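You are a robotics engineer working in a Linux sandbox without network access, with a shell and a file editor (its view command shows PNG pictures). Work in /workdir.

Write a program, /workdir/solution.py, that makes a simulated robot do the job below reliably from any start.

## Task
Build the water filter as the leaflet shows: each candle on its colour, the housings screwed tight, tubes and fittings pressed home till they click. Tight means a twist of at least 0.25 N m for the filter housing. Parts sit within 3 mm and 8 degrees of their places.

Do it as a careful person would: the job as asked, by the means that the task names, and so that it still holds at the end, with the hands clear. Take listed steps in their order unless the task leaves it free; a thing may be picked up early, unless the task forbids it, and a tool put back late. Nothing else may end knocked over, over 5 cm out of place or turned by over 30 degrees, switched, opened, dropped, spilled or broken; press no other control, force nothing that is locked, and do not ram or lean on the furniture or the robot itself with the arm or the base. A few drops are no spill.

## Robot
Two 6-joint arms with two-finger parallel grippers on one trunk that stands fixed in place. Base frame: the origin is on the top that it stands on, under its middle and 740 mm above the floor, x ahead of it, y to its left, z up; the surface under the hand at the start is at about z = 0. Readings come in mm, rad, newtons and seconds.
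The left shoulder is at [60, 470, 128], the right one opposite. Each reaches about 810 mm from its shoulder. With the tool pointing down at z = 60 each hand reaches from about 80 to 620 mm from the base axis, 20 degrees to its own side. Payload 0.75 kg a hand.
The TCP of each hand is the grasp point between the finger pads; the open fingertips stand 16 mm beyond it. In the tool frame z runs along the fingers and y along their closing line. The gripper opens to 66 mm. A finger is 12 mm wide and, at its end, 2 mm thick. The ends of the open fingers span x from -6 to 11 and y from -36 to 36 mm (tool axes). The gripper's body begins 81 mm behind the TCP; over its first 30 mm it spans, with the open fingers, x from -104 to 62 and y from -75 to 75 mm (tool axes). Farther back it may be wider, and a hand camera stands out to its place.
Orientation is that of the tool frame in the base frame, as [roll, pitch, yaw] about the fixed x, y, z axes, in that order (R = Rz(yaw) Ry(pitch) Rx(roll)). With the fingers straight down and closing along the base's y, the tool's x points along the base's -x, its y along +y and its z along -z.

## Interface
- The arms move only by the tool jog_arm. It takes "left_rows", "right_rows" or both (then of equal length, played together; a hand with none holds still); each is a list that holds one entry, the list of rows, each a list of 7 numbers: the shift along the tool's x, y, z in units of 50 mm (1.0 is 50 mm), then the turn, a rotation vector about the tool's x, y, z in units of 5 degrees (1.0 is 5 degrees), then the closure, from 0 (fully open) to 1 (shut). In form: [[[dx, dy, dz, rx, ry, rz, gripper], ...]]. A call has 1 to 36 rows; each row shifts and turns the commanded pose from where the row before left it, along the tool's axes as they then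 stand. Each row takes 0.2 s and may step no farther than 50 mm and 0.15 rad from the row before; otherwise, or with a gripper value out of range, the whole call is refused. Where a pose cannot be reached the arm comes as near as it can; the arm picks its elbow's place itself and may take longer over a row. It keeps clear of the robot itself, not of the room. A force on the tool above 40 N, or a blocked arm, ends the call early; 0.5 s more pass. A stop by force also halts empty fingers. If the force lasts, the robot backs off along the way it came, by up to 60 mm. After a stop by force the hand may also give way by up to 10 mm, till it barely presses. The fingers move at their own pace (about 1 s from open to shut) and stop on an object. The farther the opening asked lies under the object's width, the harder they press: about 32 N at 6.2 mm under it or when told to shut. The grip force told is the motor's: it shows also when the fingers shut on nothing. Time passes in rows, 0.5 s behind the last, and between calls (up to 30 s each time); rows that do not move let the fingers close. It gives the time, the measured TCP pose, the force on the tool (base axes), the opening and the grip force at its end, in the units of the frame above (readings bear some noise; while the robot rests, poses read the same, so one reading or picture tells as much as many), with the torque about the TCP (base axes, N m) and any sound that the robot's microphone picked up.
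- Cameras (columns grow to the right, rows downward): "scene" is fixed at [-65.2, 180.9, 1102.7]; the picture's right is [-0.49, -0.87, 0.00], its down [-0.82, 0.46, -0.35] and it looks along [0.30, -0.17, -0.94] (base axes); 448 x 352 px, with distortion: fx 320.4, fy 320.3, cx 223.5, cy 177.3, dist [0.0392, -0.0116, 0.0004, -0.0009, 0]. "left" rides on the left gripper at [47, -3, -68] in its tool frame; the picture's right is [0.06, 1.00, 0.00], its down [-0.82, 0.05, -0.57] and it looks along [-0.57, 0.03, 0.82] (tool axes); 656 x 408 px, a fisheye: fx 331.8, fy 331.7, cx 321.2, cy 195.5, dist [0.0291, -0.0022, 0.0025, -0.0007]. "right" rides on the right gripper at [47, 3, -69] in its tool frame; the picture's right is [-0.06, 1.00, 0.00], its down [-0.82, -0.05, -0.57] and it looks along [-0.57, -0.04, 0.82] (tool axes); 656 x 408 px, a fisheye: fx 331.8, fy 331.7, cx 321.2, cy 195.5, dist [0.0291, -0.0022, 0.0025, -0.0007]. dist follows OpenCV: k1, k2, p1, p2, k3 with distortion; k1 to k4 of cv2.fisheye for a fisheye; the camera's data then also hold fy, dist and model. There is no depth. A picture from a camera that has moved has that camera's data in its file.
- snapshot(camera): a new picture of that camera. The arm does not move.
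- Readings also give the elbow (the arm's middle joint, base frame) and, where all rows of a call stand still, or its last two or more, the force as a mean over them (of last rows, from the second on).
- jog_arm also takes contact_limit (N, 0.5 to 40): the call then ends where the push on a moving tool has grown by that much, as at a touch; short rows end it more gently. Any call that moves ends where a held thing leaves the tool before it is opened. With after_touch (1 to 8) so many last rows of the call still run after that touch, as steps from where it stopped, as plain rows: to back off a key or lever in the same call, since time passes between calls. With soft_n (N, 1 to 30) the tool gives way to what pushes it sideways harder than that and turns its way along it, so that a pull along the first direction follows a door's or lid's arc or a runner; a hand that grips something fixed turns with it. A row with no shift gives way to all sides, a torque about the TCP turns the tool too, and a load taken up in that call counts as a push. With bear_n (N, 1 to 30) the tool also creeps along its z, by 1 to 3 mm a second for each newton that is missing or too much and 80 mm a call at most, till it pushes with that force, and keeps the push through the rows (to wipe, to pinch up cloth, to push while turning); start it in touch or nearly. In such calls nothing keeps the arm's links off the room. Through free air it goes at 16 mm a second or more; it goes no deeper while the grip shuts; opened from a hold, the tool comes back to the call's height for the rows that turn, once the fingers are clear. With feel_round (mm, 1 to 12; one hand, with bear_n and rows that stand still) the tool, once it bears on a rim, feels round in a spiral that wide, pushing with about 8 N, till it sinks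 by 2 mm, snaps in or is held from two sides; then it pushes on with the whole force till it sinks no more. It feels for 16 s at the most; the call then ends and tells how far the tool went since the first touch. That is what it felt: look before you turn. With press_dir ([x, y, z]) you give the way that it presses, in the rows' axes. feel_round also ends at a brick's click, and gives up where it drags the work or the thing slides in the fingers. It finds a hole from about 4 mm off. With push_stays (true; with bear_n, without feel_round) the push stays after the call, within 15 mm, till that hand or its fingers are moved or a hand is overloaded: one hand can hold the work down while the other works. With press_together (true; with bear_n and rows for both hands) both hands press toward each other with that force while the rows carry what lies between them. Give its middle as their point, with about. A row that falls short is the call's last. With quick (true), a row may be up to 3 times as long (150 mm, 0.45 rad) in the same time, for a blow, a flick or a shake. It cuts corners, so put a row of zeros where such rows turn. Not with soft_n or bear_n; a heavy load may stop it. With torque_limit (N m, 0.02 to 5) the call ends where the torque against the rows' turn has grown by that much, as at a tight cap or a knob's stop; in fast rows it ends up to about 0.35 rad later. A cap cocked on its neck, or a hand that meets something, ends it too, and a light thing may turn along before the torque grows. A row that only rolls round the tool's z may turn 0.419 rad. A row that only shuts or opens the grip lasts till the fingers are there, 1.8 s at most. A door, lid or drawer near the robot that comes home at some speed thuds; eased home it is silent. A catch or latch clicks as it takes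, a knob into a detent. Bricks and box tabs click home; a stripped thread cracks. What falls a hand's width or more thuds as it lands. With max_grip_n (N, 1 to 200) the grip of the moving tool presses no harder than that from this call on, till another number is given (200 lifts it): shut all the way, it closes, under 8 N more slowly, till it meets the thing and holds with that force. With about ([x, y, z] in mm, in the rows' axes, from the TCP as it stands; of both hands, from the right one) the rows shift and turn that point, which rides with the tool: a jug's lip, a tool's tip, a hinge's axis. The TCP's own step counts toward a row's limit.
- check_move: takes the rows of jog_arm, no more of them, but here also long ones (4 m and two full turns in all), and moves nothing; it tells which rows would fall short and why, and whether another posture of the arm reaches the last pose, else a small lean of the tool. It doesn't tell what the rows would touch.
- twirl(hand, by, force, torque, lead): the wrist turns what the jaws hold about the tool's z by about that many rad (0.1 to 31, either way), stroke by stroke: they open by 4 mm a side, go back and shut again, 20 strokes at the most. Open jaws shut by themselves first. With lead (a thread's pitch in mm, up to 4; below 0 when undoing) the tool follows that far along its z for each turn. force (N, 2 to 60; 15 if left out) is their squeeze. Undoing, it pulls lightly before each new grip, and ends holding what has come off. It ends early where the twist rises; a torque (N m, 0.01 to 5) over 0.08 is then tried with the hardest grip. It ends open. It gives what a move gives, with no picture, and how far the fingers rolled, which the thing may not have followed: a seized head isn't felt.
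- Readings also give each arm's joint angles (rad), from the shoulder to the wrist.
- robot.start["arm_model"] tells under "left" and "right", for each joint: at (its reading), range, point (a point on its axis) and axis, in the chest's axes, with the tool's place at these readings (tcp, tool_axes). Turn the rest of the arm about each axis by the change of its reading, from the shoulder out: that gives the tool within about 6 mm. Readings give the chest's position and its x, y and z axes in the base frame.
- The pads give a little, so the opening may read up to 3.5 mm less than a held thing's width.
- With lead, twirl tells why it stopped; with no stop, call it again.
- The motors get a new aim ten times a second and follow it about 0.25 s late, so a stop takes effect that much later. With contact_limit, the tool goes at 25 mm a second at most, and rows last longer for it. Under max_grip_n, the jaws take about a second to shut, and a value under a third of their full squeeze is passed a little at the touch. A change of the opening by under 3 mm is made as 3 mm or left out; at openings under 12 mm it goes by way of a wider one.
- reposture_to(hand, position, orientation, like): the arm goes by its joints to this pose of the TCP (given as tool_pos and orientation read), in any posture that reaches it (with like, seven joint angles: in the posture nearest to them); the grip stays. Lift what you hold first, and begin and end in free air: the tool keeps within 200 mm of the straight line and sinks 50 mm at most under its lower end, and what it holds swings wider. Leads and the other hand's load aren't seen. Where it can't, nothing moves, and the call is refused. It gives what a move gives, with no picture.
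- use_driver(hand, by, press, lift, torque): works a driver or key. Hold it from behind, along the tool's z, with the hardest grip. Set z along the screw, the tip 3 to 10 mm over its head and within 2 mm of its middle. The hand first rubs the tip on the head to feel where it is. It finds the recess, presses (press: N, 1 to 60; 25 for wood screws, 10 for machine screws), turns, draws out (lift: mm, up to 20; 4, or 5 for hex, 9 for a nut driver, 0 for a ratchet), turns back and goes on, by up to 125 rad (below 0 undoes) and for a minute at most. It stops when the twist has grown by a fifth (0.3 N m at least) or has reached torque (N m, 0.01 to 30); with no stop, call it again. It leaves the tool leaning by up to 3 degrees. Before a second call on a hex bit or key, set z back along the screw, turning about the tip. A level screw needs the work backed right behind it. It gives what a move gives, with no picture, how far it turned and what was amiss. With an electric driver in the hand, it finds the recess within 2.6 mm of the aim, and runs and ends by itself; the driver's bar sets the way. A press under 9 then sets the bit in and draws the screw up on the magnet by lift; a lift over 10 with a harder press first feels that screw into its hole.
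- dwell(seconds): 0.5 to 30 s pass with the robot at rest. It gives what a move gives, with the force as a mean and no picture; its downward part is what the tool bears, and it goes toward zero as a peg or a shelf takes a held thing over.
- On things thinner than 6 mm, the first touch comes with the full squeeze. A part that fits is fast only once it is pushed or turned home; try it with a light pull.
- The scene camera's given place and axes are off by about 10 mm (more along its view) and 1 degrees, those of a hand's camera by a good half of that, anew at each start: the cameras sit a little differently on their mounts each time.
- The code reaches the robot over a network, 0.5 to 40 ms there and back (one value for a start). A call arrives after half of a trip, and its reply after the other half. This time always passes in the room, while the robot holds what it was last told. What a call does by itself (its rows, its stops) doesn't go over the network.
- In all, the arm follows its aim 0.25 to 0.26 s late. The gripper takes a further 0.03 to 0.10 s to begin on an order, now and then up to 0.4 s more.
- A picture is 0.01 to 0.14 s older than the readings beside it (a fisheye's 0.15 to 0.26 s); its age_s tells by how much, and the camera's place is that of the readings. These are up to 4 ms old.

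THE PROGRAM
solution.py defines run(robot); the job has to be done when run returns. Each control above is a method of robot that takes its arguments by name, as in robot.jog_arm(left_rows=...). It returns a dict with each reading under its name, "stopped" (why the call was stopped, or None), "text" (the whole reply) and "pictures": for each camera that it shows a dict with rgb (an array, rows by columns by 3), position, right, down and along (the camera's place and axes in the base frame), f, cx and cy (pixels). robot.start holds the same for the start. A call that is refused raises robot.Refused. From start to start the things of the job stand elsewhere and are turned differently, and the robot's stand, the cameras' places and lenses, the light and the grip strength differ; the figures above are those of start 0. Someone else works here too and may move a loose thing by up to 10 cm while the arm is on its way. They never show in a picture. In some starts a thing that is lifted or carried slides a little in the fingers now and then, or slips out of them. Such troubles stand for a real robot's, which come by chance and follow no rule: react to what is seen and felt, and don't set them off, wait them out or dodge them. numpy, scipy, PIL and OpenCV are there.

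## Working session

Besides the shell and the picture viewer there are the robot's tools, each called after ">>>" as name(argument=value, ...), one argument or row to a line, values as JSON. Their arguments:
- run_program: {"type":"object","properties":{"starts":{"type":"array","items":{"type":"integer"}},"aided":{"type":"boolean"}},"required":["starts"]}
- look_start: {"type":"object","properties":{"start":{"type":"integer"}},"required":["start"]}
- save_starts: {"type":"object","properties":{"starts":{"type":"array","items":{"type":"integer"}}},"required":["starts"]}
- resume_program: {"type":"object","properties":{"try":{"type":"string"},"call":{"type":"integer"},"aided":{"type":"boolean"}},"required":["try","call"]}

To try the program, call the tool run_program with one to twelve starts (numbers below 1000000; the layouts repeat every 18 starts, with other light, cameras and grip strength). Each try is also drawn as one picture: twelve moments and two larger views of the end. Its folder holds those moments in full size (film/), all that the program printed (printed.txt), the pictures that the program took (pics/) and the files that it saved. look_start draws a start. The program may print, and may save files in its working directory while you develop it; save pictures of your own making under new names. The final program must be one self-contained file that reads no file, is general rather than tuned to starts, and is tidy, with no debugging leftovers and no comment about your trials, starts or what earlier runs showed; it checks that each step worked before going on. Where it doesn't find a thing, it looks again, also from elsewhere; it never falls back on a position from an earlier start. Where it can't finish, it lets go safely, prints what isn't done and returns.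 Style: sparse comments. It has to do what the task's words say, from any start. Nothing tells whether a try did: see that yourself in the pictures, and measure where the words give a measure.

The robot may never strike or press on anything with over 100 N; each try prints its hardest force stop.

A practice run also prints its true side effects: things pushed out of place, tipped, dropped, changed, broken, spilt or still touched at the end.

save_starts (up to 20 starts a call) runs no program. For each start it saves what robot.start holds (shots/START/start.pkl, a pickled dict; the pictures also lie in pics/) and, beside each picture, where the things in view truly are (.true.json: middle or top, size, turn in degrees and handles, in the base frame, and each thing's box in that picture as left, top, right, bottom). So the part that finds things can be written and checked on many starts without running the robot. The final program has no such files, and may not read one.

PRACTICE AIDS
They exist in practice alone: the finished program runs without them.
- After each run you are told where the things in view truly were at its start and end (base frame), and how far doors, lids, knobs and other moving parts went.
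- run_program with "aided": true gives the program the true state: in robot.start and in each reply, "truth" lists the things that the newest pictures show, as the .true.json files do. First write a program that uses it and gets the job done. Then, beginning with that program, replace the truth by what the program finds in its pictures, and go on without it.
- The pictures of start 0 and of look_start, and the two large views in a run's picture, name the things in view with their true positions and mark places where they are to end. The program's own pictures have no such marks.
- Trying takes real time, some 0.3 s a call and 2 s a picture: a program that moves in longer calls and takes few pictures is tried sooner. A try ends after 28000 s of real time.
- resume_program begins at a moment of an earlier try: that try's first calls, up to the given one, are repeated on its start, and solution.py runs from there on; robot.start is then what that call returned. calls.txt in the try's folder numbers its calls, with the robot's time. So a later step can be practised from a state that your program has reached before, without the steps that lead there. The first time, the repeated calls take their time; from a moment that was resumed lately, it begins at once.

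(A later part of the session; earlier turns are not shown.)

>>> run_program(
  starts=[12,3,5],
  aided=true,
)

```text
start 12: the program ran to its end; ended at 913 s after 669 calls; force stops 0; side effects: none; picture: runs/021_start12/film.png
truly, at the start (base frame, mm): sealing ring middle [236.0, -454.0, 18.0], turned -87.0 degrees; sediment candle middle [405.0, -103.0, 38.0], turned -87.0 degrees; candle bung middle [260.0, -570.0, 14.0], turned -89.0 degrees; sealing ring middle [324.0, -450.0, 18.0], turned -87.0 degrees; carbon candle middle [404.0, 56.0, 38.0], turned -97.0 degrees; candle bung middle [318.0, -569.0, 14.0], turned -89.0 degrees; sealing ring middle [412.0, -446.0, 18.0], turned -87.0 degrees; mineral candle middle [408.0, -22.0, 38.0], turned -83.0 degrees; candle bung middle [376.0, -568.0, 14.0], turned -89.0 degrees; filter housing middle [413.0, -180.0, 50.0], turned -92.0 degrees; filter housing middle [398.0, -275.0, 50.0], turned -87.0 degrees; filter housing middle [407.0, -361.0, 50.0], turned -87.0 degrees; link tube middle [124.0, 68.0, 32.0], turned -80.0 degrees; link tube middle [173.0, 77.0, 32.0], turned -80.0 degrees; inlet elbow middle [268.0, 77.0, 25.0], turned -80.0 degrees; pressure gauge middle [225.0, 112.0, 26.0], turned -80.0 degrees
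truly, at the end (base frame, mm): sealing ring middle [308.0, -170.0, 32.0], turned -56.0 degrees; sediment candle middle [304.0, -80.0, 82.0], turned -94.0 degrees; candle bung middle [311.0, -259.0, 120.0], turned -116.0 degrees; sealing ring middle [312.0, -260.0, 32.0], turned -62.0 degrees; carbon candle middle [308.0, -169.0, 82.0], turned -143.0 degrees; candle bung middle [308.0, -169.0, 120.0], turned -147.0 degrees; sealing ring middle [304.0, -80.0, 32.0], turned -27.0 degrees; mineral candle middle [311.0, -259.0, 82.0], turned -99.0 degrees; candle bung middle [304.0, -79.0, 120.0], turned 21.0 degrees; filter housing middle [308.0, -170.0, 84.0], turned -108.0 degrees; filter housing middle [304.0, -80.0, 84.0], turned -31.0 degrees; filter housing middle [312.0, -259.0, 84.0], turned -56.0 degrees; link tube middle [124.0, 68.0, 32.0], turned -80.0 degrees; link tube middle [173.0, 77.0, 32.0], turned -80.0 degrees; inlet elbow middle [268.0, 77.0, 25.0], turned -80.0 degrees; pressure gauge middle [225.0, 112.0, 26.0], turned -80.0 degrees

start 3: the program ran to its end; ended at 384 s after 333 calls; force stops 0; side effects: none; picture: runs/021_start3/film.png
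truly, at the start (base frame, mm): sealing ring middle [233.0, -511.0, 18.0], turned -89.0 degrees; sediment candle middle [367.0, -129.0, 38.0], turned -78.0 degrees; candle bung middle [110.0, -595.0, 14.0], turned -88.0 degrees; sealing ring middle [321.0, -510.0, 18.0], turned -89.0 degrees; carbon candle middle [378.0, 0.0, 38.0], turned -85.0 degrees; candle bung middle [168.0, -592.0, 14.0], turned -88.0 degrees; sealing ring middle [409.0, -509.0, 18.0], turned -89.0 degrees; mineral candle middle [440.0, -130.0, 38.0], turned -69.0 degrees; candle bung middle [226.0, -590.0, 14.0], turned -88.0 degrees; filter housing middle [419.0, -222.0, 50.0], turned -108.0 degrees; filter housing middle [411.0, -320.0, 50.0], turned -66.0 degrees; filter housing middle [406.0, -429.0, 50.0], turned -89.0 degrees; link tube middle [161.0, 108.0, 32.0], turned -88.0 degrees; link tube middle [211.0, 110.0, 32.0], turned -88.0 degrees; inlet elbow middle [304.0, 97.0, 25.0], turned -88.0 degrees; pressure gauge middle [267.0, 137.0, 26.0], turned -88.0 degrees
truly, at the end (base frame, mm): sealing ring middle [273.0, -292.0, 41.0], turned -37.0 degrees; sediment candle middle [276.0, -113.0, 82.0], turned -64.0 degrees; candle bung middle [107.0, -594.0, 14.0], turned -87.0 degrees; sealing ring middle [274.0, -202.0, 40.0], turned -43.0 degrees; carbon candle middle [274.0, -203.0, 82.0], turned -106.0 degrees; candle bung middle [165.0, -592.0, 14.0], turned -87.0 degrees; sealing ring middle [276.0, -113.0, 41.0], turned -31.0 degrees; mineral candle middle [273.0, -293.0, 82.0], turned -75.0 degrees; candle bung middle [277.0, -112.0, 120.0], turned -62.0 degrees; filter housing middle [419.0, -222.0, 50.0], turned -108.0 degrees; filter housing middle [411.0, -320.0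, 50.0], turned -66.0 degrees; filter housing middle [406.0, -429.0, 50.0], turned -89.0 degrees; link tube middle [161.0, 108.0, 32.0], turned -88.0 degrees; link tube middle [211.0, 110.0, 32.0], turned -88.0 degrees; inlet elbow middle [304.0, 97.0, 25.0], turned -88.0 degrees; pressure gauge middle [267.0, 137.0, 26.0], turned -88.0 degrees

start 5: the program ran to its end; ended at 904 s after 687 calls; force stops 0; side effects: wf link0 is still touched; picture: runs/021_start5/film.png
truly, at the start (base frame, mm): sealing ring middle [293.0, -440.0, 18.0], turned -84.0 degrees; sediment candle middle [453.0, -64.0, 38.0], turned -83.0 degrees; candle bung middle [252.0, -543.0, 14.0], turned -72.0 degrees; sealing ring middle [381.0, -430.0, 18.0], turned -84.0 degrees; carbon candle middle [429.0, 81.0, 38.0], turned -58.0 degrees; candle bung middle [307.0, -525.0, 14.0], turned -72.0 degrees; sealing ring middle [468.0, -421.0, 18.0], turned -84.0 degrees; mineral candle middle [437.0, -1.0, 38.0], turned -68.0 degrees; candle bung middle [362.0, -508.0, 14.0], turned -72.0 degrees; filter housing middle [423.0, -158.0, 50.0], turned -69.0 degrees; filter housing middle [467.0, -249.0, 50.0], turned -95.0 degrees; filter housing middle [458.0, -341.0, 50.0], turned -94.0 degrees; link tube middle [285.0, 169.0, 32.0], turned -87.0 degrees; link tube middle [335.0, 171.0, 32.0], turned -87.0 degrees; inlet elbow middle [429.0, 159.0, 25.0], turned -87.0 degrees; pressure gauge middle [391.0, 199.0, 26.0], turned -87.0 degrees
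truly, at the end (base frame, mm): sealing ring middle [335.0, -242.0, 32.0], turned -38.0 degrees; sediment candle middle [318.0, -63.0, 82.0], turned -73.0 degrees; candle bung middle [327.0, -152.0, 120.0], turned -130.0 degrees; sealing ring middle [317.0, -63.0, 32.0], turned -57.0 degrees; carbon candle middle [326.0, -152.0, 82.0], turned -55.0 degrees; candle bung middle [336.0, -242.0, 120.0], turned -97.0 degrees; sealing ring middle [326.0, -152.0, 32.0], turned -22.0 degrees; mineral candle middle [335.0, -242.0, 82.0], turned -78.0 degrees; candle bung middle [318.0, -62.0, 120.0], turned 4.0 degrees; filter housing middle [317.0, -63.0, 84.0], turned -59.0 degrees; filter housing middle [326.0, -152.0, 84.0], turned -77.0 degrees; filter housing middle [335.0, -242.0, 84.0], turned -62.0 degrees; link tube middle [264.0, -207.0, 83.0], turned -84.0 degrees; link tube middle [334.0, 170.0, 32.0], turned -87.0 degrees; inlet elbow middle [427.0, 158.0, 25.0], turned -87.0 degrees; pressure gauge middle [389.0, 198.0, 26.0], turned -87.0 degrees
```

```bash
cd /workdir; for f in runs/021*/log.txt; do echo $f; grep -e AFTER -e '  #' -e Trouble -e Error $f | cut -c1-200; done
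```

```text
runs/021_start12/log.txt
 AFTER 95 [ 0.34  0.11  0.78 -0.78  0.73  0.16] 50 69 TRUE [305.0, -78.0] z[30.0, 34.0] tilt 0 yaw -27.0 
 AFTER 125 [-0.19 -0.39  0.91  0.55  0.04 -0.  ] 48 70 TRUE [309.0, -168.0] z[30.0, 34.0] tilt 0 yaw -56.0 
 AFTER 156 [ -0.06  -0.     8.5  -13.19   2.61  -0.05] 80 88 TRUE [312.0, -258.0] z[30.0, 50.0] tilt 14 yaw -61.0 
 AFTER 199 [ 0.28  0.72  0.21  0.45 -0.26 -0.  ] 97 140 TRUE [305.0, -78.0] z[44.0, 119.0] tilt 0 yaw -92.0 
 AFTER 240 [ 0.2   0.55 -0.26  0.15 -0.06  0.  ] 85 132 TRUE [309.0, -168.0] z[44.0, 119.0] tilt 0 yaw -142.0 
 AFTER 280 [-0.09 -0.31  0.3   0.31 -0.32 -0.  ] 115 142 TRUE [312.0, -258.0] z[44.0, 119.0] tilt 0 yaw -100.0 
   #308 t=358 jog_arm  ['the right tool went since the first touch: [-0.2, 0.4, -5.9]']
 AFTER 321 [-0.04  0.22 -0.9   1.81  0.31  0.27] 70 70 TRUE [305.0, -78.0] z[111.0, 128.0] tilt 0 yaw 21.0 
   #347 t=429 jog_arm  ['the right tool went since the first touch: [-1.5, -0.5, -5.7]']
 AFTER 360 [-0.54  1.06 -1.88  0.46  0.08 -0.2 ] 61 70 TRUE [309.0, -167.0] z[111.0, 128.0] tilt 0 yaw -147.0 
 AFTER 395 [-0.59 -0.02 -1.51  0.52 -0.22  0.21] 69 70 TRUE [312.0, -258.0] z[111.0, 128.0] tilt 0 yaw -116.0 
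   #476 t=619 jog_arm stopped in row 33 (right hand): the torque grew by the amount asked []
 AFTER 484 [-0.22  0.48 -1.5   1.14  0.52  0.24] 117 147 TRUE [304.0, -79.0] z[34.0, 134.0] tilt 0 yaw -31.0 
   #571 t=765 jog_arm stopped in row 3 (right hand): the torque grew by the amount asked []
 AFTER 579 [-0.04 -0.16 -1.15 -0.68 -0.35 -0.14] 102 146 TRUE [308.0, -169.0] z[34.0, 134.0] tilt 0 yaw -108.0 
   #657 t=899 jog_arm stopped in row 30 (right hand): the torque grew by the amount asked []
 AFTER 665 [-0.42  0.38 -0.44  0.25  0.36 -0.54] 116 145 TRUE [312.0, -259.0] z[34.0, 134.0] tilt 0 yaw -56.0 
    raise Trouble('there is no clear way for the %s arm' % arm.side)
<run_path>.Trouble: there is no clear way for the right arm
runs/021_start3/log.txt
 AFTER 98 [-0.35  0.04  9.36 -8.35  4.79 -0.03] 79 85 TRUE [276.0, -113.0] z[32.0, 49.0] tilt 10 yaw -31.0 
 AFTER 132 [-0.22 -0.18  9.62 -8.82  5.18  0.05] 83 86 TRUE [274.0, -203.0] z[31.0, 50.0] tilt 11 yaw -43.0 
 AFTER 166 [-0.06  0.12  9.14 -9.18  9.11 -0.06] 77 85 TRUE [273.0, -292.0] z[30.0, 52.0] tilt 13 yaw -37.0 
   #200 t=224 jog_arm  ['the right tool went since the first touch: [-1.9, 0.2, 0.0]']
 AFTER 213 [-0.25  0.47  0.58  0.06 -0.46 -0.01] 104 127 TRUE [276.0, -112.0] z[44.0, 119.0] tilt 0 yaw -65.0 
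 AFTER 249 [ 0.28  0.22 -0.    0.52 -0.35 -0.03] 90 119 TRUE [274.0, -203.0] z[44.0, 119.0] tilt 0 yaw -106.0 
 AFTER 282 [ 0.05 -0.   -0.14  0.24 -0.23 -0.  ] 115 135 TRUE [273.0, -293.0] z[44.0, 119.0] tilt 0 yaw -75.0 
 AFTER 316 [ 0.64  0.76 -1.05  0.63  0.64 -0.02] 67 70 TRUE [277.0, -112.0] z[111.0, 128.0] tilt 1 yaw -62.0 
    raise Trouble('the %s is not in the fingers' % part.name)
<run_path>.Trouble: the bung is not in the fingers
runs/021_start5/log.txt
 AFTER 98 [-0.31 -0.2   9.31 -9.46  2.83 -0.01] 80 85 TRUE [318.0, -60.0] z[32.0, 48.0] tilt 11 yaw -58.0 
 AFTER 134 [-0.21  0.07  8.87 -8.33  5.91 -0.07] 70 84 TRUE [327.0, -150.0] z[31.0, 50.0] tilt 11 yaw -21.0 
 AFTER 166 [-0.47 -0.22  7.93 -6.81  4.12 -0.07] 78 84 TRUE [336.0, -240.0] z[31.0, 47.0] tilt 9 yaw -38.0 
 AFTER 199 [ 0.52  0.5   0.21  0.42 -0.17  0.01] 103 142 TRUE [319.0, -60.0] z[44.0, 119.0] tilt 0 yaw -72.0 
 AFTER 236 [ 0.18  0.46  0.16  0.6  -0.14  0.  ] 95 126 TRUE [327.0, -150.0] z[44.0, 119.0] tilt 0 yaw -55.0 
 AFTER 280 [ 0.02 -0.42  0.    0.09 -0.17  0.  ] 98 131 TRUE [336.0, -240.0] z[44.0, 119.0] tilt 0 yaw -79.0 
   #305 t=350 jog_arm  ['the right tool went since the first touch: [-1.4, -1.2, -6.0]']
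 AFTER 318 [ 0.85 -0.77 -1.14 -0.13 -0.69  0.99] 57 70 TRUE [319.0, -60.0] z[111.0, 128.0] tilt 0 yaw 4.0 
 AFTER 354 [ 0.11  1.61 -1.48  0.44 -0.06 -0.11] 65 70 TRUE [328.0, -150.0] z[111.0, 128.0] tilt 0 yaw -127.0 
   #380 t=456 jog_arm  ['the right tool went since the first touch: [-1.9, -2.7, -4.5]']
 AFTER 393 [ 1.32  1.97 -1.77  4.14 -2.08  0.95] 65 70 TRUE [337.0, -240.0] z[111.0, 128.0] tilt 0 yaw -98.0 
   #480 t=601 jog_arm stopped in row 29 (right hand): the torque grew by the amount asked []
 AFTER 489 [-0.43  0.2  -1.27  0.23  0.54 -1.01] 125 144 TRUE [317.0, -61.0] z[34.0, 134.0] tilt 0 yaw -59.0 
   #572 t=740 jog_arm stopped in row 29 (right hand): the torque grew by the amount asked []
 AFTER 580 [-0.44  0.11 -1.25 -0.13  0.73  0.67] 119 144 TRUE [326.0, -151.0] z[34.0, 134.0] tilt 0 yaw -77.0 
   #656 t=868 jog_arm stopped in row 27 (right hand): the torque grew by the amount asked []
 AFTER 665 [-0.24 -0.3  -2.3   0.22  0.96  0.01] 124 144 TRUE [335.0, -242.0] z[34.0, 134.0] tilt 0 yaw -62.0 
    raise Trouble('the head is not where it was')
<run_path>.Trouble: the head is not where it was
```

```bash
cd /workdir && grep -h -e hook -e 'AFTER.*z\[3[0-2]' runs/021*/log.txt | cut -c1-120; grep -h -B1 -e tight runs/021_start12/log.txt | cut -c1-150; tail -22 runs/021_start3/log.txt | head -8;  grep -A8 '= tube' runs/021_start{12,5}/log.txt -h | cut -c1-150
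```

```text
 hook 84 [-0.72 -2.75 21.94  7.86 -4.74  0.2 ] [0.48 0.88 0.  ] [-0.1 -1.4 -4.7]
 hook 85 [-1.12 -2.8  12.44  7.93 -3.66  0.18] [0.48 0.88 0.  ] [3.1 3.8 5.5]
 hook 90 [-0.08  0.49 14.02  8.6  -4.23  0.1 ] [0.48 0.88 0.  ] [-5.5 -5.7  1.5]
 AFTER 95 [ 0.34  0.11  0.78 -0.78  0.73  0.16] 50 69 TRUE [305.0, -78.0] z[30.0, 34.0] tilt 0 yaw -27.0 
 hook 114 [ 0.2   2.98 24.09 -9.31 -0.37  0.23] [ 0.01 -1.    0.  ] [1.2 0.6 3. ]
 hook 115 [-1.01  2.4  15.57 -9.37 -0.32  0.22] [ 0.01 -1.    0.  ] [0.7 0.4 3.8]
 hook 120 [-0.67 -0.24 14.06 -9.22  0.12  0.31] [ 0.01 -1.    0.  ] [-2.   1.7 -4.3]
 AFTER 125 [-0.19 -0.39  0.91  0.55  0.04 -0.  ] 48 70 TRUE [309.0, -168.0] z[30.0, 34.0] tilt 0 yaw -56.0 
 hook 145 [ 0.08  4.09 22.93 -8.78  0.21  0.16] [ 0.02 -1.    0.  ] [0.8 0.8 2.6]
 hook 146 [-0.02  3.03 13.76 -8.95 -0.21  0.27] [ 0.02 -1.    0.  ] [0.2 0.6 4.8]
 hook 151 [-0.64 -0.75 13.11 -9.06 -0.37 -0.03] [ 0.02 -1.    0.  ] [ 0.6  3.2 -3. ]
 AFTER 156 [ -0.06  -0.     8.5  -13.19   2.61  -0.05] 80 88 TRUE [312.0, -258.0] z[30.0, 50.0] tilt 14 yaw -61.0 
 hook 86 [-0.23  3.33 21.29 -7.83  4.89 -0.13] [-0.48 -0.88  0.  ] [ 2.   3.6 -3.9]
 hook 88 [ 1.66  3.28 13.6  -7.72  4.37 -0.1 ] [-0.48 -0.88  0.  ] [-0.1 -0.3  2.3]
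 hook 93 [-0.69  0.02 13.68 -8.02  4.09  0.06] [-0.48 -0.88  0.  ] [ 2.8 11.9 -3.4]
 AFTER 98 [-0.35  0.04  9.36 -8.35  4.79 -0.03] 79 85 TRUE [276.0, -113.0] z[32.0, 49.0] tilt 10 yaw -31.0 
 hook 121 [ 1.1   2.58 21.29 -8.93  2.09 -0.13] [-0.27 -0.96  0.  ] [ 4.7  4.2 -1.8]
 hook 122 [ 0.74  4.15 13.49 -8.5   2.21 -0.07] [-0.27 -0.96  0.  ] [ 0.6 -0.8  3. ]
 hook 127 [-0.58 -0.15 13.28 -9.5   2.5   0.29] [-0.27 -0.96  0.  ] [ 2.   7.5 -3.7]
 AFTER 132 [-0.22 -0.18  9.62 -8.82  5.18  0.05] 83 86 TRUE [274.0, -203.0] z[31.0, 50.0] tilt 11 yaw -43.0 
 hook 155 [-0.45  4.59 22.81 -8.35  2.25 -0.04] [-0.25 -0.97  0.  ] [ 0.  -0.6  2. ]
 hook 156 [-0.45  2.96 13.65 -8.81  2.33  0.15] [-0.25 -0.97  0.  ] [ 0.5 -0.9  3.5]
 hook 161 [-0.09 -0.32 14.76 -9.09  2.43  0.26] [-0.25 -0.97  0.  ] [-1.3  3.5 -5.5]
 AFTER 166 [-0.06  0.12  9.14 -9.18  9.11 -0.06] 77 85 TRUE [273.0, -292.0] z[30.0, 52.0] tilt 13 yaw -37.0 
 hook 86 [ 2.18  4.28 24.07 -8.92 -0.29 -0.  ] [-0.02 -1.    0.  ] [ 8.5 11.9 -0.7]
 hook 88 [-0.24  3.77 13.55 -8.97  0.13 -0.19] [-0.02 -1.    0.  ] [1.5 0.3 4.1]
 hook 93 [ 0.15 -0.69 12.07 -9.66  0.19 -0.18] [-0.02 -1.    0.  ] [-0.4  5.4 -0.4]
 AFTER 98 [-0.31 -0.2   9.31 -9.46  2.83 -0.01] 80 85 TRUE [318.0, -60.0] z[32.0, 48.0] tilt 11 yaw -58.0 
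 hook 122 [ 1.24  2.98 21.17 -8.02  4.68 -0.1 ] [-0.51 -0.86  0.  ] [ 4.9  5.6 -3.8]
 hook 124 [ 1.6   2.79 13.16 -8.02  4.66  0.08] [-0.51 -0.86  0.  ] [1.5 1.9 3.6]
 hook 129 [-0.73 -0.35 12.66 -8.02  4.67  0.08] [-0.51 -0.86  0.  ] [ 5.3 11.3 -4.3]
 AFTER 134 [-0.21  0.07  8.87 -8.33  5.91 -0.07] 70 84 TRUE [327.0, -150.0] z[31.0, 50.0] tilt 11 yaw -21.0 
 hook 157 [ 0.61  2.38 22.61 -9.01  1.94  0.01] [-0.24 -0.97  0.  ] [1.8 0.9 3.4]
 hook 159 [ 0.27  4.3  11.98 -9.    2.18  0.04] [-0.24 -0.97  0.  ] [0.3 2.1 7.1]
 hook 161 [-0.43 -0.58 12.96 -9.02  2.37 -0.12] [-0.24 -0.97  0.  ] [-4.7 -2.5 -3.5]
 AFTER 166 [-0.47 -0.22  7.93 -6.81  4.12 -0.07] 78 84 TRUE [336.0, -240.0] z[31.0, 47.0] tilt 9 yaw -38.0 
 turn 476 1092 [ -0.08  -0.25   1.13   0.72   0.12 132.8 ] [-1.  -0.6  0.9] [ 0.31 -0.23 -0.2 ] TRUE [304.0, -79.0] z[34.0, 134.0] tilt 0 yaw -31.0
   tight [ -0.08  -0.25   1.13   0.72   0.12 132.8 ] [ 0.04 -0.11 -0.03] TRUE [304.0, -79.0] z[34.0, 134.0] tilt 0 yaw -31.0
   tight [ -0.08  -0.25   1.13   0.72   0.12 132.91] [ 0.04 -0.11  0.42] TRUE [304.0, -79.0] z[34.0, 134.0] tilt 0 yaw -31.0
   tight [ -0.08  -0.26   1.13   0.71   0.13 133.08] [ 0.   -0.08  0.61] TRUE [304.0, -79.0] z[34.0, 134.0] tilt 0 yaw -31.0
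--
 turn 571 1097 [-0.75  0.05 -1.4  -0.24  0.04  3.43] [-1.  -0.5 -0.3] [ 0.09  0.08 -0.09] TRUE [308.0, -169.0] z[34.0, 134.0] tilt 0 yaw -108.0
   tight [-0.75  0.05 -1.5  -0.24  0.04  3.43] [0.02 0.09 0.04] TRUE [308.0, -169.0] z[34.0, 134.0] tilt 0 yaw -108.0
   tight [-0.75  0.05 -1.4  -0.3   0.04  3.54] [0.04 0.36 0.52] TRUE [308.0, -169.0] z[34.0, 134.0] tilt 0 yaw -108.0
   tight [-0.8   0.14 -1.49 -0.3   0.09  3.71] [0.   0.48 0.72] TRUE [308.0, -169.0] z[34.0, 134.0] tilt 0 yaw -108.0
--
 turn 657 1085 [  0.55   0.66   1.06   0.1    0.39 127.27] [-0.5  0.3 -0.7] [-0.08 -0.16 -0.32] TRUE [312.0, -259.0] z[34.0, 134.0] tilt 0 yaw -55.0
   tight [  0.55   0.66   1.06   0.1    0.39 127.27] [-0.04 -0.01 -0.01] TRUE [312.0, -259.0] z[34.0, 134.0] tilt 0 yaw -55.0
   tight [  0.55   0.66   1.06   0.1    0.39 127.27] [ 0.03 -0.05  0.38] TRUE [312.0, -259.0] z[34.0, 134.0] tilt 0 yaw -55.0
   tight [  0.55   0.66   1.06   0.16   0.36 127.45] [ 0.01 -0.03  0.61] TRUE [312.0, -259.0] z[34.0, 134.0] tilt 0 yaw -56.0
===== bung right 317 366.8
 plan ('right', 60, 60, -15, 0, (3.75, 0), 2.0, 2.3)
 track 323 [-1.12  0.31 -0.29 -0.    0.01 -0.  ] 59 70
 track 327 [-0.38 -0.05 -0.15 -0.    0.    0.  ] 61 70
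 at [  1.83  -0.69 -43.43  -0.2    0.13  -0.49]
 width 0.0 25.7
Traceback (most recent call last):
  File "solution.py", line 1369, in run
===== tube right 666 907.6
 plan ('right', 90, 90, 0, -10, (3.75, 0), 4.5, 0.3)
Traceback (most recent call last):
  File "solution.py", line 1369, in run
    J.install(arm,name,x,y); checkpoint(J)
    ~~~~~~~~~^^^^^^^^^^^^^^
  File "solution.py", line 1274, in install
    place = self.fetch(arm, part, place)
  File "solution.py", line 1267, in fetch
--
===== tube right 666 878.5
 plan ('right', 90, 90, 30, -20, (3.75, 0), 5.2, 8.5)
 track 672 [-1.81  0.02  0.38  0.    0.01 -0.17] 57 84
 track 676 [-0.6  -0.44  0.13  0.03  0.02  0.15] 44 82
 at [ 0.53 -0.02 -0.32  0.45  0.51 -0.2 ]
 width 8.0 32.5
 hand 687 [-0.8  -0.49  0.8  -0.15 -1.11  0.21] 29 45
 head [-0.38  0.96  0.12  0.03  0.01 -0.05] 13 35
Traceback (most recent call last):
```

```bash
cd /workdir && ls && wc -l src/*.py && cat src/f_job.py
```

```text
F.pkl
G.pkl
a.txt
base.py
build.py
dev.py
ed.py
exp.py
exp_mech.py
geo.py
mont.py
off.py
pics
poses.pkl
poses2.pkl
runs
shape.py
shots
sol.py
solution.py
src
start0
t1.py
t10.py
t11.py
t2.py
t3.py
t4.py
t5.py
t6.py
t7.py
t8.py
t9.py
v
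vis.py
  345 src/a_vision.py
  141 src/b_kit.py
  180 src/c_arm.py
   96 src/d_calib.py
  206 src/e_room.py
  339 src/f_job.py
 1307 total


# ---------------------------------------------------------------- taking parts

# How a part is held. low: height of the lowest fingertip on it; bite: from the fingertips to the middle of the contact;
# draw: the lift that frees it from its stand; spots: where the part's axis may lie in the tool.
Hold = namedtuple('Hold', 'low bite width opening draw yaws leans banks spots squeeze', defaults=((0,), ((3.75, 0),), 200))
ROUND = range(-180, 180, 15)
HOLDS = {
    'ring': Hold(-.4, 3, 3.6, 17, 10, (0, 15, -15, 30, -30, 180, 165, -165, 150, -150), (0,), spots=((3.75, 26.1), (3.75, -26.1)), squeeze=14),
    'candle': Hold(50, 12, 36.5, 56, 10, ROUND, (0, 10, 20, 30, 40)),
    'bung': Hold(10.5, 4, 22.5, 38, 18, ROUND, (0, 15, -15, 25, -25, 35, -35)),
    'housing': Hold(66, 12, 53, 66, 10, ROUND, (0, 8, 16, 24), spots=((1, 0),)),
    'tube': Hold(39, 8, 9, 28, 26, (90, -90), (0, 10, 20, 30, 40), (0, 10, -10, 20, -20)),
    'gauge': Hold(27.5, 7, 39, 56, 26, ROUND, (0, 10, 20, 30, 40)),
    'elbow': Hold(25, 8, 15, 32, 26, (90, -90), (0, 10, 20, 30, 40)),
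    'knob': Hold(4, 7, 25, 42, 10, ROUND, (0, 15, -15, 25, -25, 35, -35)),
    'spout': Hold(122, 14, 8, 30, 26, (-90,), (0, 7, 14, 20)),
}

# How a part goes in. level: its foot when seated; entry: how far above that it meets its socket; keyed: its turn matters.
Socket = namedtuple('Socket', 'level entry clicks keyed')
SOCKETS = {
    'ring': Socket(PLATE, 14, False, False),
    'candle': Socket(DISC, 12, False, False),
    'bung': Socket(111, 8, False, False),
    'housing': Socket(34, 94, False, False),
    'tube': Socket(PLATE, 18, True, False),
    'gauge': Socket(PLATE, 18, True, True),
    'elbow': Socket(PLATE, 18, True, True),
    'knob': Socket(36.5, 10, False, False),
    'spout': Socket(PLATE, 18, True, True),
}
PITCH, TURNS, TIGHT = 3., 3., .6


def grasp_pose(hold, yaw, lean, bank, spot):
    height = hold.low + hold.bite * np.cos(np.radians(lean)) + 5 * np.sin(np.radians(abs(lean)))
    return hand_at([0, 0, height], yaw, lean, bank) @ shift(-spot[0], -spot[1], hold.bite - 15)


def downward(arm):
    return [float(v) for v in -arm.tool[2, :3]]


class Job:
    def __init__(self, robot):
        self.robot = robot
        self.right, self.left = Arm(robot, 'right'), Arm(robot, 'left')
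        self.room = Room([self.right, self.left])
        self.loads = {self.right: None, self.left: None}
        self.busy = None

    def park(self, arm):
        part = self.loads[arm]
        travel(self.room, arm, hand_at([280, np.sign(arm.points[0, 1]) * 400, 290 if part else 260]), part)

    def use(self, arm):
        if self.busy not in (None, arm):
            self.park(self.busy)
        self.busy = arm

    def prepare(self):
        room, right, left = self.room, self.right, self.left
        left.move(hand_at([280, 400, 280]))
        room.head = calibrate(right)
        right.closure, pictures = 0., []
        for spot, yaw, lean in (((330, -60, 225), 20, 12), ((350, -280, 230), 0, 15), ((400, -420, 230), 0, 10),
                                ((270, -400, 230), -85, 12), ((170, -350, 220), -90, 22)):
            right.move(hand_at(spot, yaw, lean), wait=1)
            pictures.append(right.look())
        right.move(hand_at([280, -400, 260]))
        room.wall = find_border(pictures[3:], -90, 450)[0]
        leaflet, length = find_border(pictures[:3], 0, room.head[0, 3] + 70)
        room.leaflet = None if leaflet is None else (leaflet, max(425 - length / 2, length / 2))
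        calibrate(left, room.head)
        left.closure = 0.
        for spot, yaw, lean in (((340, 200, 225), -60, 5), ((170, 180, 225), -60, 5)):
            left.move(hand_at(spot, yaw, lean), wait=1)
            pictures.append(left.look())
        left.move(hand_at([280, 400, 260]))
        for picture in pictures:
            room.update(picture)

    def plan(self, arm, part, place):
        """The best way to hold a part, and its place on the head turned to suit that."""
        hold, posts, best = HOLDS[part.sort], self.room.posts(part), (np.inf, None, None)
        wide, narrow = hand_points(hold.opening), hand_points(min(hold.width + 10, OPEN))
        for bank, lean, spot in product(hold.banks, hold.leans, hold.spots):
            slant = (lean / 14) ** 2 + (bank / 10) ** 2
            if slant > best[0]:
                continue
            grasps, picks, places = [grasp_pose(hold, yaw, lean, bank, spot) for yaw in hold.yaws], [], []
            for G in grasps:
                A, B = part.T @ G, self.room.head @ place @ G
                picks.append(cost(self.room, arm, [A, A @ shift(z=-25), A @ shift(z=-50), shift(z=hold.draw + 15) @ A], wide, posts, best[0]))
                places.append(cost(self.room, arm, [B, shift(z=SOCKETS[part.sort].entry + 18) @ B], narrow, posts, best[0]))
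            i, j = (np.argmin(np.add(picks, places)),) * 2 if SOCKETS[part.sort].keyed else (np.argmin(picks), np.argmin(places))
            if slant + picks[i] + places[j] < best[0]:
                best = slant + picks[i] + places[j], grasps[i], place @ turn('z', hold.yaws[j] - hold.yaws[i])
                self.chosen = arm.side, hold.yaws[i], hold.yaws[j], lean, bank, spot, round(float(picks[i]), 1), round(float(places[j]), 1)  #dev
        return best

    def find(self, arm, part):
        """Looks where the part was last seen, then around there, then over the whole table."""
        spots = [np.array([x, y]) for y in (-180, -330, -30, -480, 120, -570) for x in (420, 280, 160, 540)]
        if part.T is not None:
            last = part.T[:2, 3]
            spots = [last + step for step in ((0, 0), (-80, 0), (80, 0), (0, 80), (0, -80))] + sorted(spots, key=lambda s: np.linalg.norm(s - last))
        arm.closure = 0.
        for k, spot in enumerate(spots):
            T = vantage(self.room, arm, spot)
            if T is not None:
                travel(self.room, arm, T)
                if part in self.room.update(arm.look()):
                    return
                log(' not seen', self.robot.n, spot)
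            if k == 4:
                part.T = None
        raise Trouble('no %s is found' % part.name)

    def track(self, arm, part, sigma):
        """Sees again where a part stands that the hand is about to take."""
        found = refine(arm.look().behind(self.room.screens(part)), part.kind, part.T, sigma, (20, 10, 6, 3, 2))
        log(' track', self.robot.n, dg(inv(part.T) @ found.T), found.hits, found.tried)
        if found.hits < max(.33 * found.tried, 12):
            raise Trouble('the %s is not where it was' % part.name)
        part.T = found.T

    def take(self, arm, part, G):
        hold = HOLDS[part.sort]
        arm.closure = 1 - hold.opening / OPEN
        travel(self.room, arm, part.T @ G @ shift(z=-50))
        self.track(arm, part, spread((8, 8, .5), (.3, .3, 0.01 if hold.yaws is ROUND or part.sort == 'ring' else 8)))
        for back in (28, 8):
            arm.reach(part.T @ G @ shift(z=-back), stride=12)
        self.track(arm, part, spread((2, 2, .5), (.3, .3, 0.01 if hold.yaws is ROUND or part.sort == 'ring' else 2)))
        arm.settle(part.T @ G, within=1.3, height=.7, tries=5)
        log(' at', dg(inv(part.T @ G) @ arm.tool))
        part.hold = inv(arm.tool) @ part.T
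        part.hold = shift(y=-apply(part.hold @ G, [0, 0, 15 - hold.bite])[1]) @ part.hold
        self.loads[arm] = part
        arm.grip(0, max_grip_n=hold.squeeze)
        log(' width', arm.width, arm.reply[arm.side + '_finger_force'])
        self.check_hold(arm)
        arm.reach(shift(z=hold.draw + 15) @ arm.tool, stride=8)
        self.check_hold(arm)

    def check_hold(self, arm):
        part = self.loads[arm]
        if abs(arm.width - HOLDS[part.sort].width) > min(4, .5 * HOLDS[part.sort].width):
            raise Trouble('the %s is not in the fingers' % part.name)

    def see_hold(self, arm, picture):
        """Learns how the part lies in the fingers now."""
        self.check_hold(arm)
        part, pads = self.loads[arm], shift(4, 0, 7)
        model = placed(part.kind.model, inv(pads) @ part.hold)
        sigma = spread(1, 3) if part.sort == 'ring' else spread((1, .3, 1), (.3, 2, .5))
        found = fit([(picture, picture.camera, model)], arm.tool @ pads, sigma, (16, 10, 6, 3, 2))
        log(' hand', self.robot.n, dg(inv(arm.tool @ pads) @ found.T), found.hits, found.tried)
        if found.hits > .3 * found.tried:
            part.hold = inv(arm.tool) @ found.T @ inv(pads) @ part.hold
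        part.T = arm.tool @ part.hold

    def see_head(self, picture, part):
        """The head as it stands in this picture, which is truer close by than the arm's own reckoning."""
        room = self.room
        picture = picture.behind(room.screens(part) + ([] if part.sort == 'ring' else list(part.posts() + [0, 0, 1, 0, 0])))
        found = fit([(picture, picture.camera, head_model)], room.head, spread((3, 3, 1), (.15, .15, .5)), (14, 8, 5, 3, 2))
        log(' head', dg(inv(room.head) @ found.T), found.hits, found.tried)
        if found.hits < max(.35 * found.tried, 15):
            raise Trouble('the head is not where it was')
        return found.T

    def hover(self, arm, place, height):
        """Holds the part over its place; returns that place as seen from there."""
        part = self.loads[arm]
        arm.reach(shift(z=height) @ self.room.head @ place @ inv(part.hold), stride=10)
        picture = arm.look()
        self.see_hold(arm, picture)
        return self.see_head(picture, part) @ place

    def enter(self, arm, place):
        """Brings the held part into its socket."""
        part = self.loads[arm]
        entry = SOCKETS[part.sort].entry
        travel(self.room, arm, shift(z=entry + 18) @ self.room.head @ place @ inv(part.hold), part)
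        for attempt in range(6):
            seat = self.hover(arm, place, entry + 8)
            arm.settle(seat @ shift(z=entry + 2.5) @ inv(part.hold), part.hold[:3, 3])
            log(' over', self.robot.n, dg(inv(seat) @ arm.tool @ part.hold))
            arm.move(seat @ shift(z=max(entry - 8, 1)) @ inv(part.hold), stride=3.5, wait=1)
            for feel in (False, True):
                if feel:
                    arm.push(5, bear_n=9, feel_round=4, press_dir=downward(arm))
                log(' in', feel, dg(inv(seat) @ arm.tool @ part.hold), arm.force)
                self.see_hold(arm, arm.look())
                off = inv(seat) @ part.T
                log(' seen', dg(off), nt(self, part, seat))
                if off[2, 3] < entry - 4.5 and np.hypot(*off[:2, 3]) < 4:
                    return seat
            arm.move(shift(z=12) @ arm.tool, stride=6)
        raise Trouble('the %s does not go in' % part.name)

    def press(self, arm, seat):
        part = self.loads[arm]
        for force in (8, 12, 16, 20, 24, 28):
            arm.push(7, bear_n=force, press_dir=downward(arm))
            depth = (inv(seat) @ arm.tool @ part.hold)[2, 3]
            log(' press', force, dg(inv(seat) @ arm.tool @ part.hold), arm.force, arm.heard)
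            if 'snap' in arm.heard or depth < -6:
                break

    def hook(self, arm, place):
        """Hooks the ring's far side over its boss and draws it snug, so that it falls home when let go."""
        part = self.loads[arm]
        grip = unit(apply(inv(part.hold), [3.75, 0, 13]) * [1, 1, 0])
        dip = pose(p=26 * grip) @ pose(rot(np.radians(9) * np.cross(grip, UP))) @ pose(p=-26 * grip)
        travel(self.room, arm, shift(z=44) @ self.room.head @ place @ dip @ inv(part.hold), part)
        seat = self.hover(arm, place @ dip, 32) @ inv(dip)
        level = DISC - PLATE + 3 - apply(inv(part.hold), [3.75, 0, 15])[2]
        for slack, height, within in ((3.5, 9, 1.), (3.5, 0, 1.5), (-.8, 0, .6)):
            arm.settle(seat @ pose(p=(level + height) * UP - slack * grip) @ dip @ inv(part.hold), part.hold[:3, 3], within, 1., 5)
            log(' hook', self.robot.n, dg(inv(seat) @ arm.tool @ part.hold), grip, arm.force)
        self.check_hold(arm)
        return seat

    def cover(self, arm, place):
        """Lowers a housing over its candle onto the thread."""
        part = self.loads[arm]
        travel(self.room, arm, shift(z=112) @ self.room.head @ place @ inv(part.hold), part)
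        seat = self.hover(arm, place, 104)
        arm.settle(seat @ shift(z=97) @ inv(part.hold), part.hold[:3, 3], 1.5, 3)
        for height in (75, 45):
            arm.reach(seat @ shift(z=height) @ inv(part.hold), stride=8)
        seat = self.hover(arm, place, 20)
        arm.settle(seat @ shift(z=14) @ inv(part.hold), part.hold[:3, 3], .6, 2)
        log(' over', self.robot.n, dg(inv(seat) @ arm.tool @ part.hold), arm.force)
        arm.move(seat @ shift(z=6) @ inv(part.hold), stride=3, wait=1)
        log(' in', dg(inv(seat) @ arm.tool @ part.hold), arm.force)
        return seat

    def screw(self, arm, seat):
        """Turns a housing down stroke by stroke: briskly at first, slowly near the end of its thread."""
        heading = np.degrees(np.arctan2(*(seat[:3, 3] - arm.points[1])[1::-1]))
        turned, stroke, brisk = 0., 2.4, 2 * np.pi * TURNS - .9
        while turned < 2 * np.pi * (TURNS + 3):
            start = hand_at(apply(seat, [0, 0, 83 + PITCH * max(TURNS - turned / 2 / np.pi, 0)]), heading + np.degrees(stroke / 2))
            arm.reach(start)
            arm.settle(start, (0, 0, 0), 1, 3, 3)
            if abs(arm.grip(0, max_grip_n=200) - HOLDS['housing'].width) > 4:
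                raise Trouble('the housing is not in the fingers')
            first, stopped = arm.q[5], None
            quick = np.clip(brisk - turned, 0, stroke)
            for angle, step in ((quick, .3), (stroke - quick, .035)):
                n = int(np.ceil(angle / step))
                if n and not stopped:
                    row = [0., 0., float(PITCH * angle / n / 2 / np.pi / 50), 0., 0., float(np.degrees(angle / n) / 5), 1.]
                    stopped = arm.jog([row] * n, torque_limit=.2)['stopped']
            turned += arm.q[5] - first
            log(' turn', self.robot.n, round(np.degrees(turned)), dg(inv(start) @ arm.tool), arm.force, arm.torque, nt(self, 'housing', seat))
            if stopped:
                for _ in range(12):
                    arm.jog([[0., 0., 0., 0., 0., .15, 1.]] + arm.still(3))
                    log('   tight', dg(inv(start) @ arm.tool), arm.torque, nt(self, 'housing', seat))
                    if arm.torque[2] > TIGHT:
                        arm.grip(OPEN)
                        return
            arm.grip(OPEN)
        raise Trouble('the housing does not come tight')

    def let_go(self, arm):
        part = self.loads[arm]
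        part.T, part.hold, self.loads[arm] = arm.tool @ part.hold, None, None
        arm.grip(min(max(arm.width, HOLDS[part.sort].width) + 13, OPEN))

    def inspect(self, arm, part, place):
        arm.move(shift(z=40) @ arm.tool, stride=10)
        arm.grip(OPEN)
        picture = arm.look()
        part.T = self.room.head @ place
        seat = self.see_head(picture, part) @ place
        screens = self.room.screens(part) + list(posts_at(seat @ inv(place), HEAD_POSTS)) if part.sort == 'ring' else []
        found = refine(picture.behind(screens), part.kind, seat, spread(3, 4))
        log(' AFTER', self.robot.n, dg(inv(seat) @ found.T), found.hits, found.tried, nt(self, part, seat), arm.heard)
        head = seat @ inv(place)
        if part.sort == 'housing':
            self.room.head = upright(head[:3, 3] * [1, 1, 0], yaw_of(head))

    def fetch(self, arm, part, place):
        log('=====', part.name, arm.side, self.robot.n, self.robot.t)
        self.use(arm)
        self.find(arm, part)
        effort, G, place = self.plan(arm, part, place)
        log(' plan', self.chosen)
        if effort > 400:
            raise Trouble('the %s cannot be reached' % part.name)
        self.take(arm, part, G)
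        return place

    def install(self, arm, name, x, y):
        part = next(part for part in self.room.parts if part.name == name and not part.fitted)
        place = shift(x, y, SOCKETS[part.sort].level) @ turn('z', 180 * (name == 'spout'))
        if part.hold is None:
            place = self.fetch(arm, part, place)
        self.use(arm)
        arm.heard = ''
        if part.sort == 'ring':
            self.hook(arm, place)
        elif part.sort == 'housing':
            seat = self.cover(arm, place)
        else:
            self.press(arm, self.enter(arm, place))
        self.let_go(arm)
        if part.sort == 'housing':
            self.screw(arm, seat)
        self.inspect(arm, part, place)
        part.fitted = True

    def pass_spout(self):
        """The left hand stands the spout in the empty inlet, where the right hand can reach it."""
        spout, rest = self.room.parts[-1], shift(0, 147.9, PLATE + 1) @ turn('z', 20)
        self.fetch(self.left, spout, rest)
        self.enter(self.left, rest)
        self.left.move(shift(z=-5) @ self.left.tool, stride=3)
        self.let_go(self.left)
        self.inspect(self.left, spout, rest)
        self.use(self.right)
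        G = self.plan(self.right, spout, shift(0, -147.9, PLATE) @ turn('z', 180))[1]
        self.take(self.right, spout, G)

    def steps(self):
        right, left = self.right, self.left
        for name in ('ring', 'candle', 'bung', 'housing'):
            for colour, y in BOSSES.items():
                yield right, colour + ' candle' if name == 'candle' else name, 0, y
        yield from ((right, 'tube', NEAR_ROW, -45), (right, 'tube', NEAR_ROW, 45), (left, 'elbow', 0, 147.9), (left, 'gauge', NEAR_ROW, 120),
                    (right, 'spout', 0, -147.9), (right, 'knob', NEAR_ROW, -120))
```

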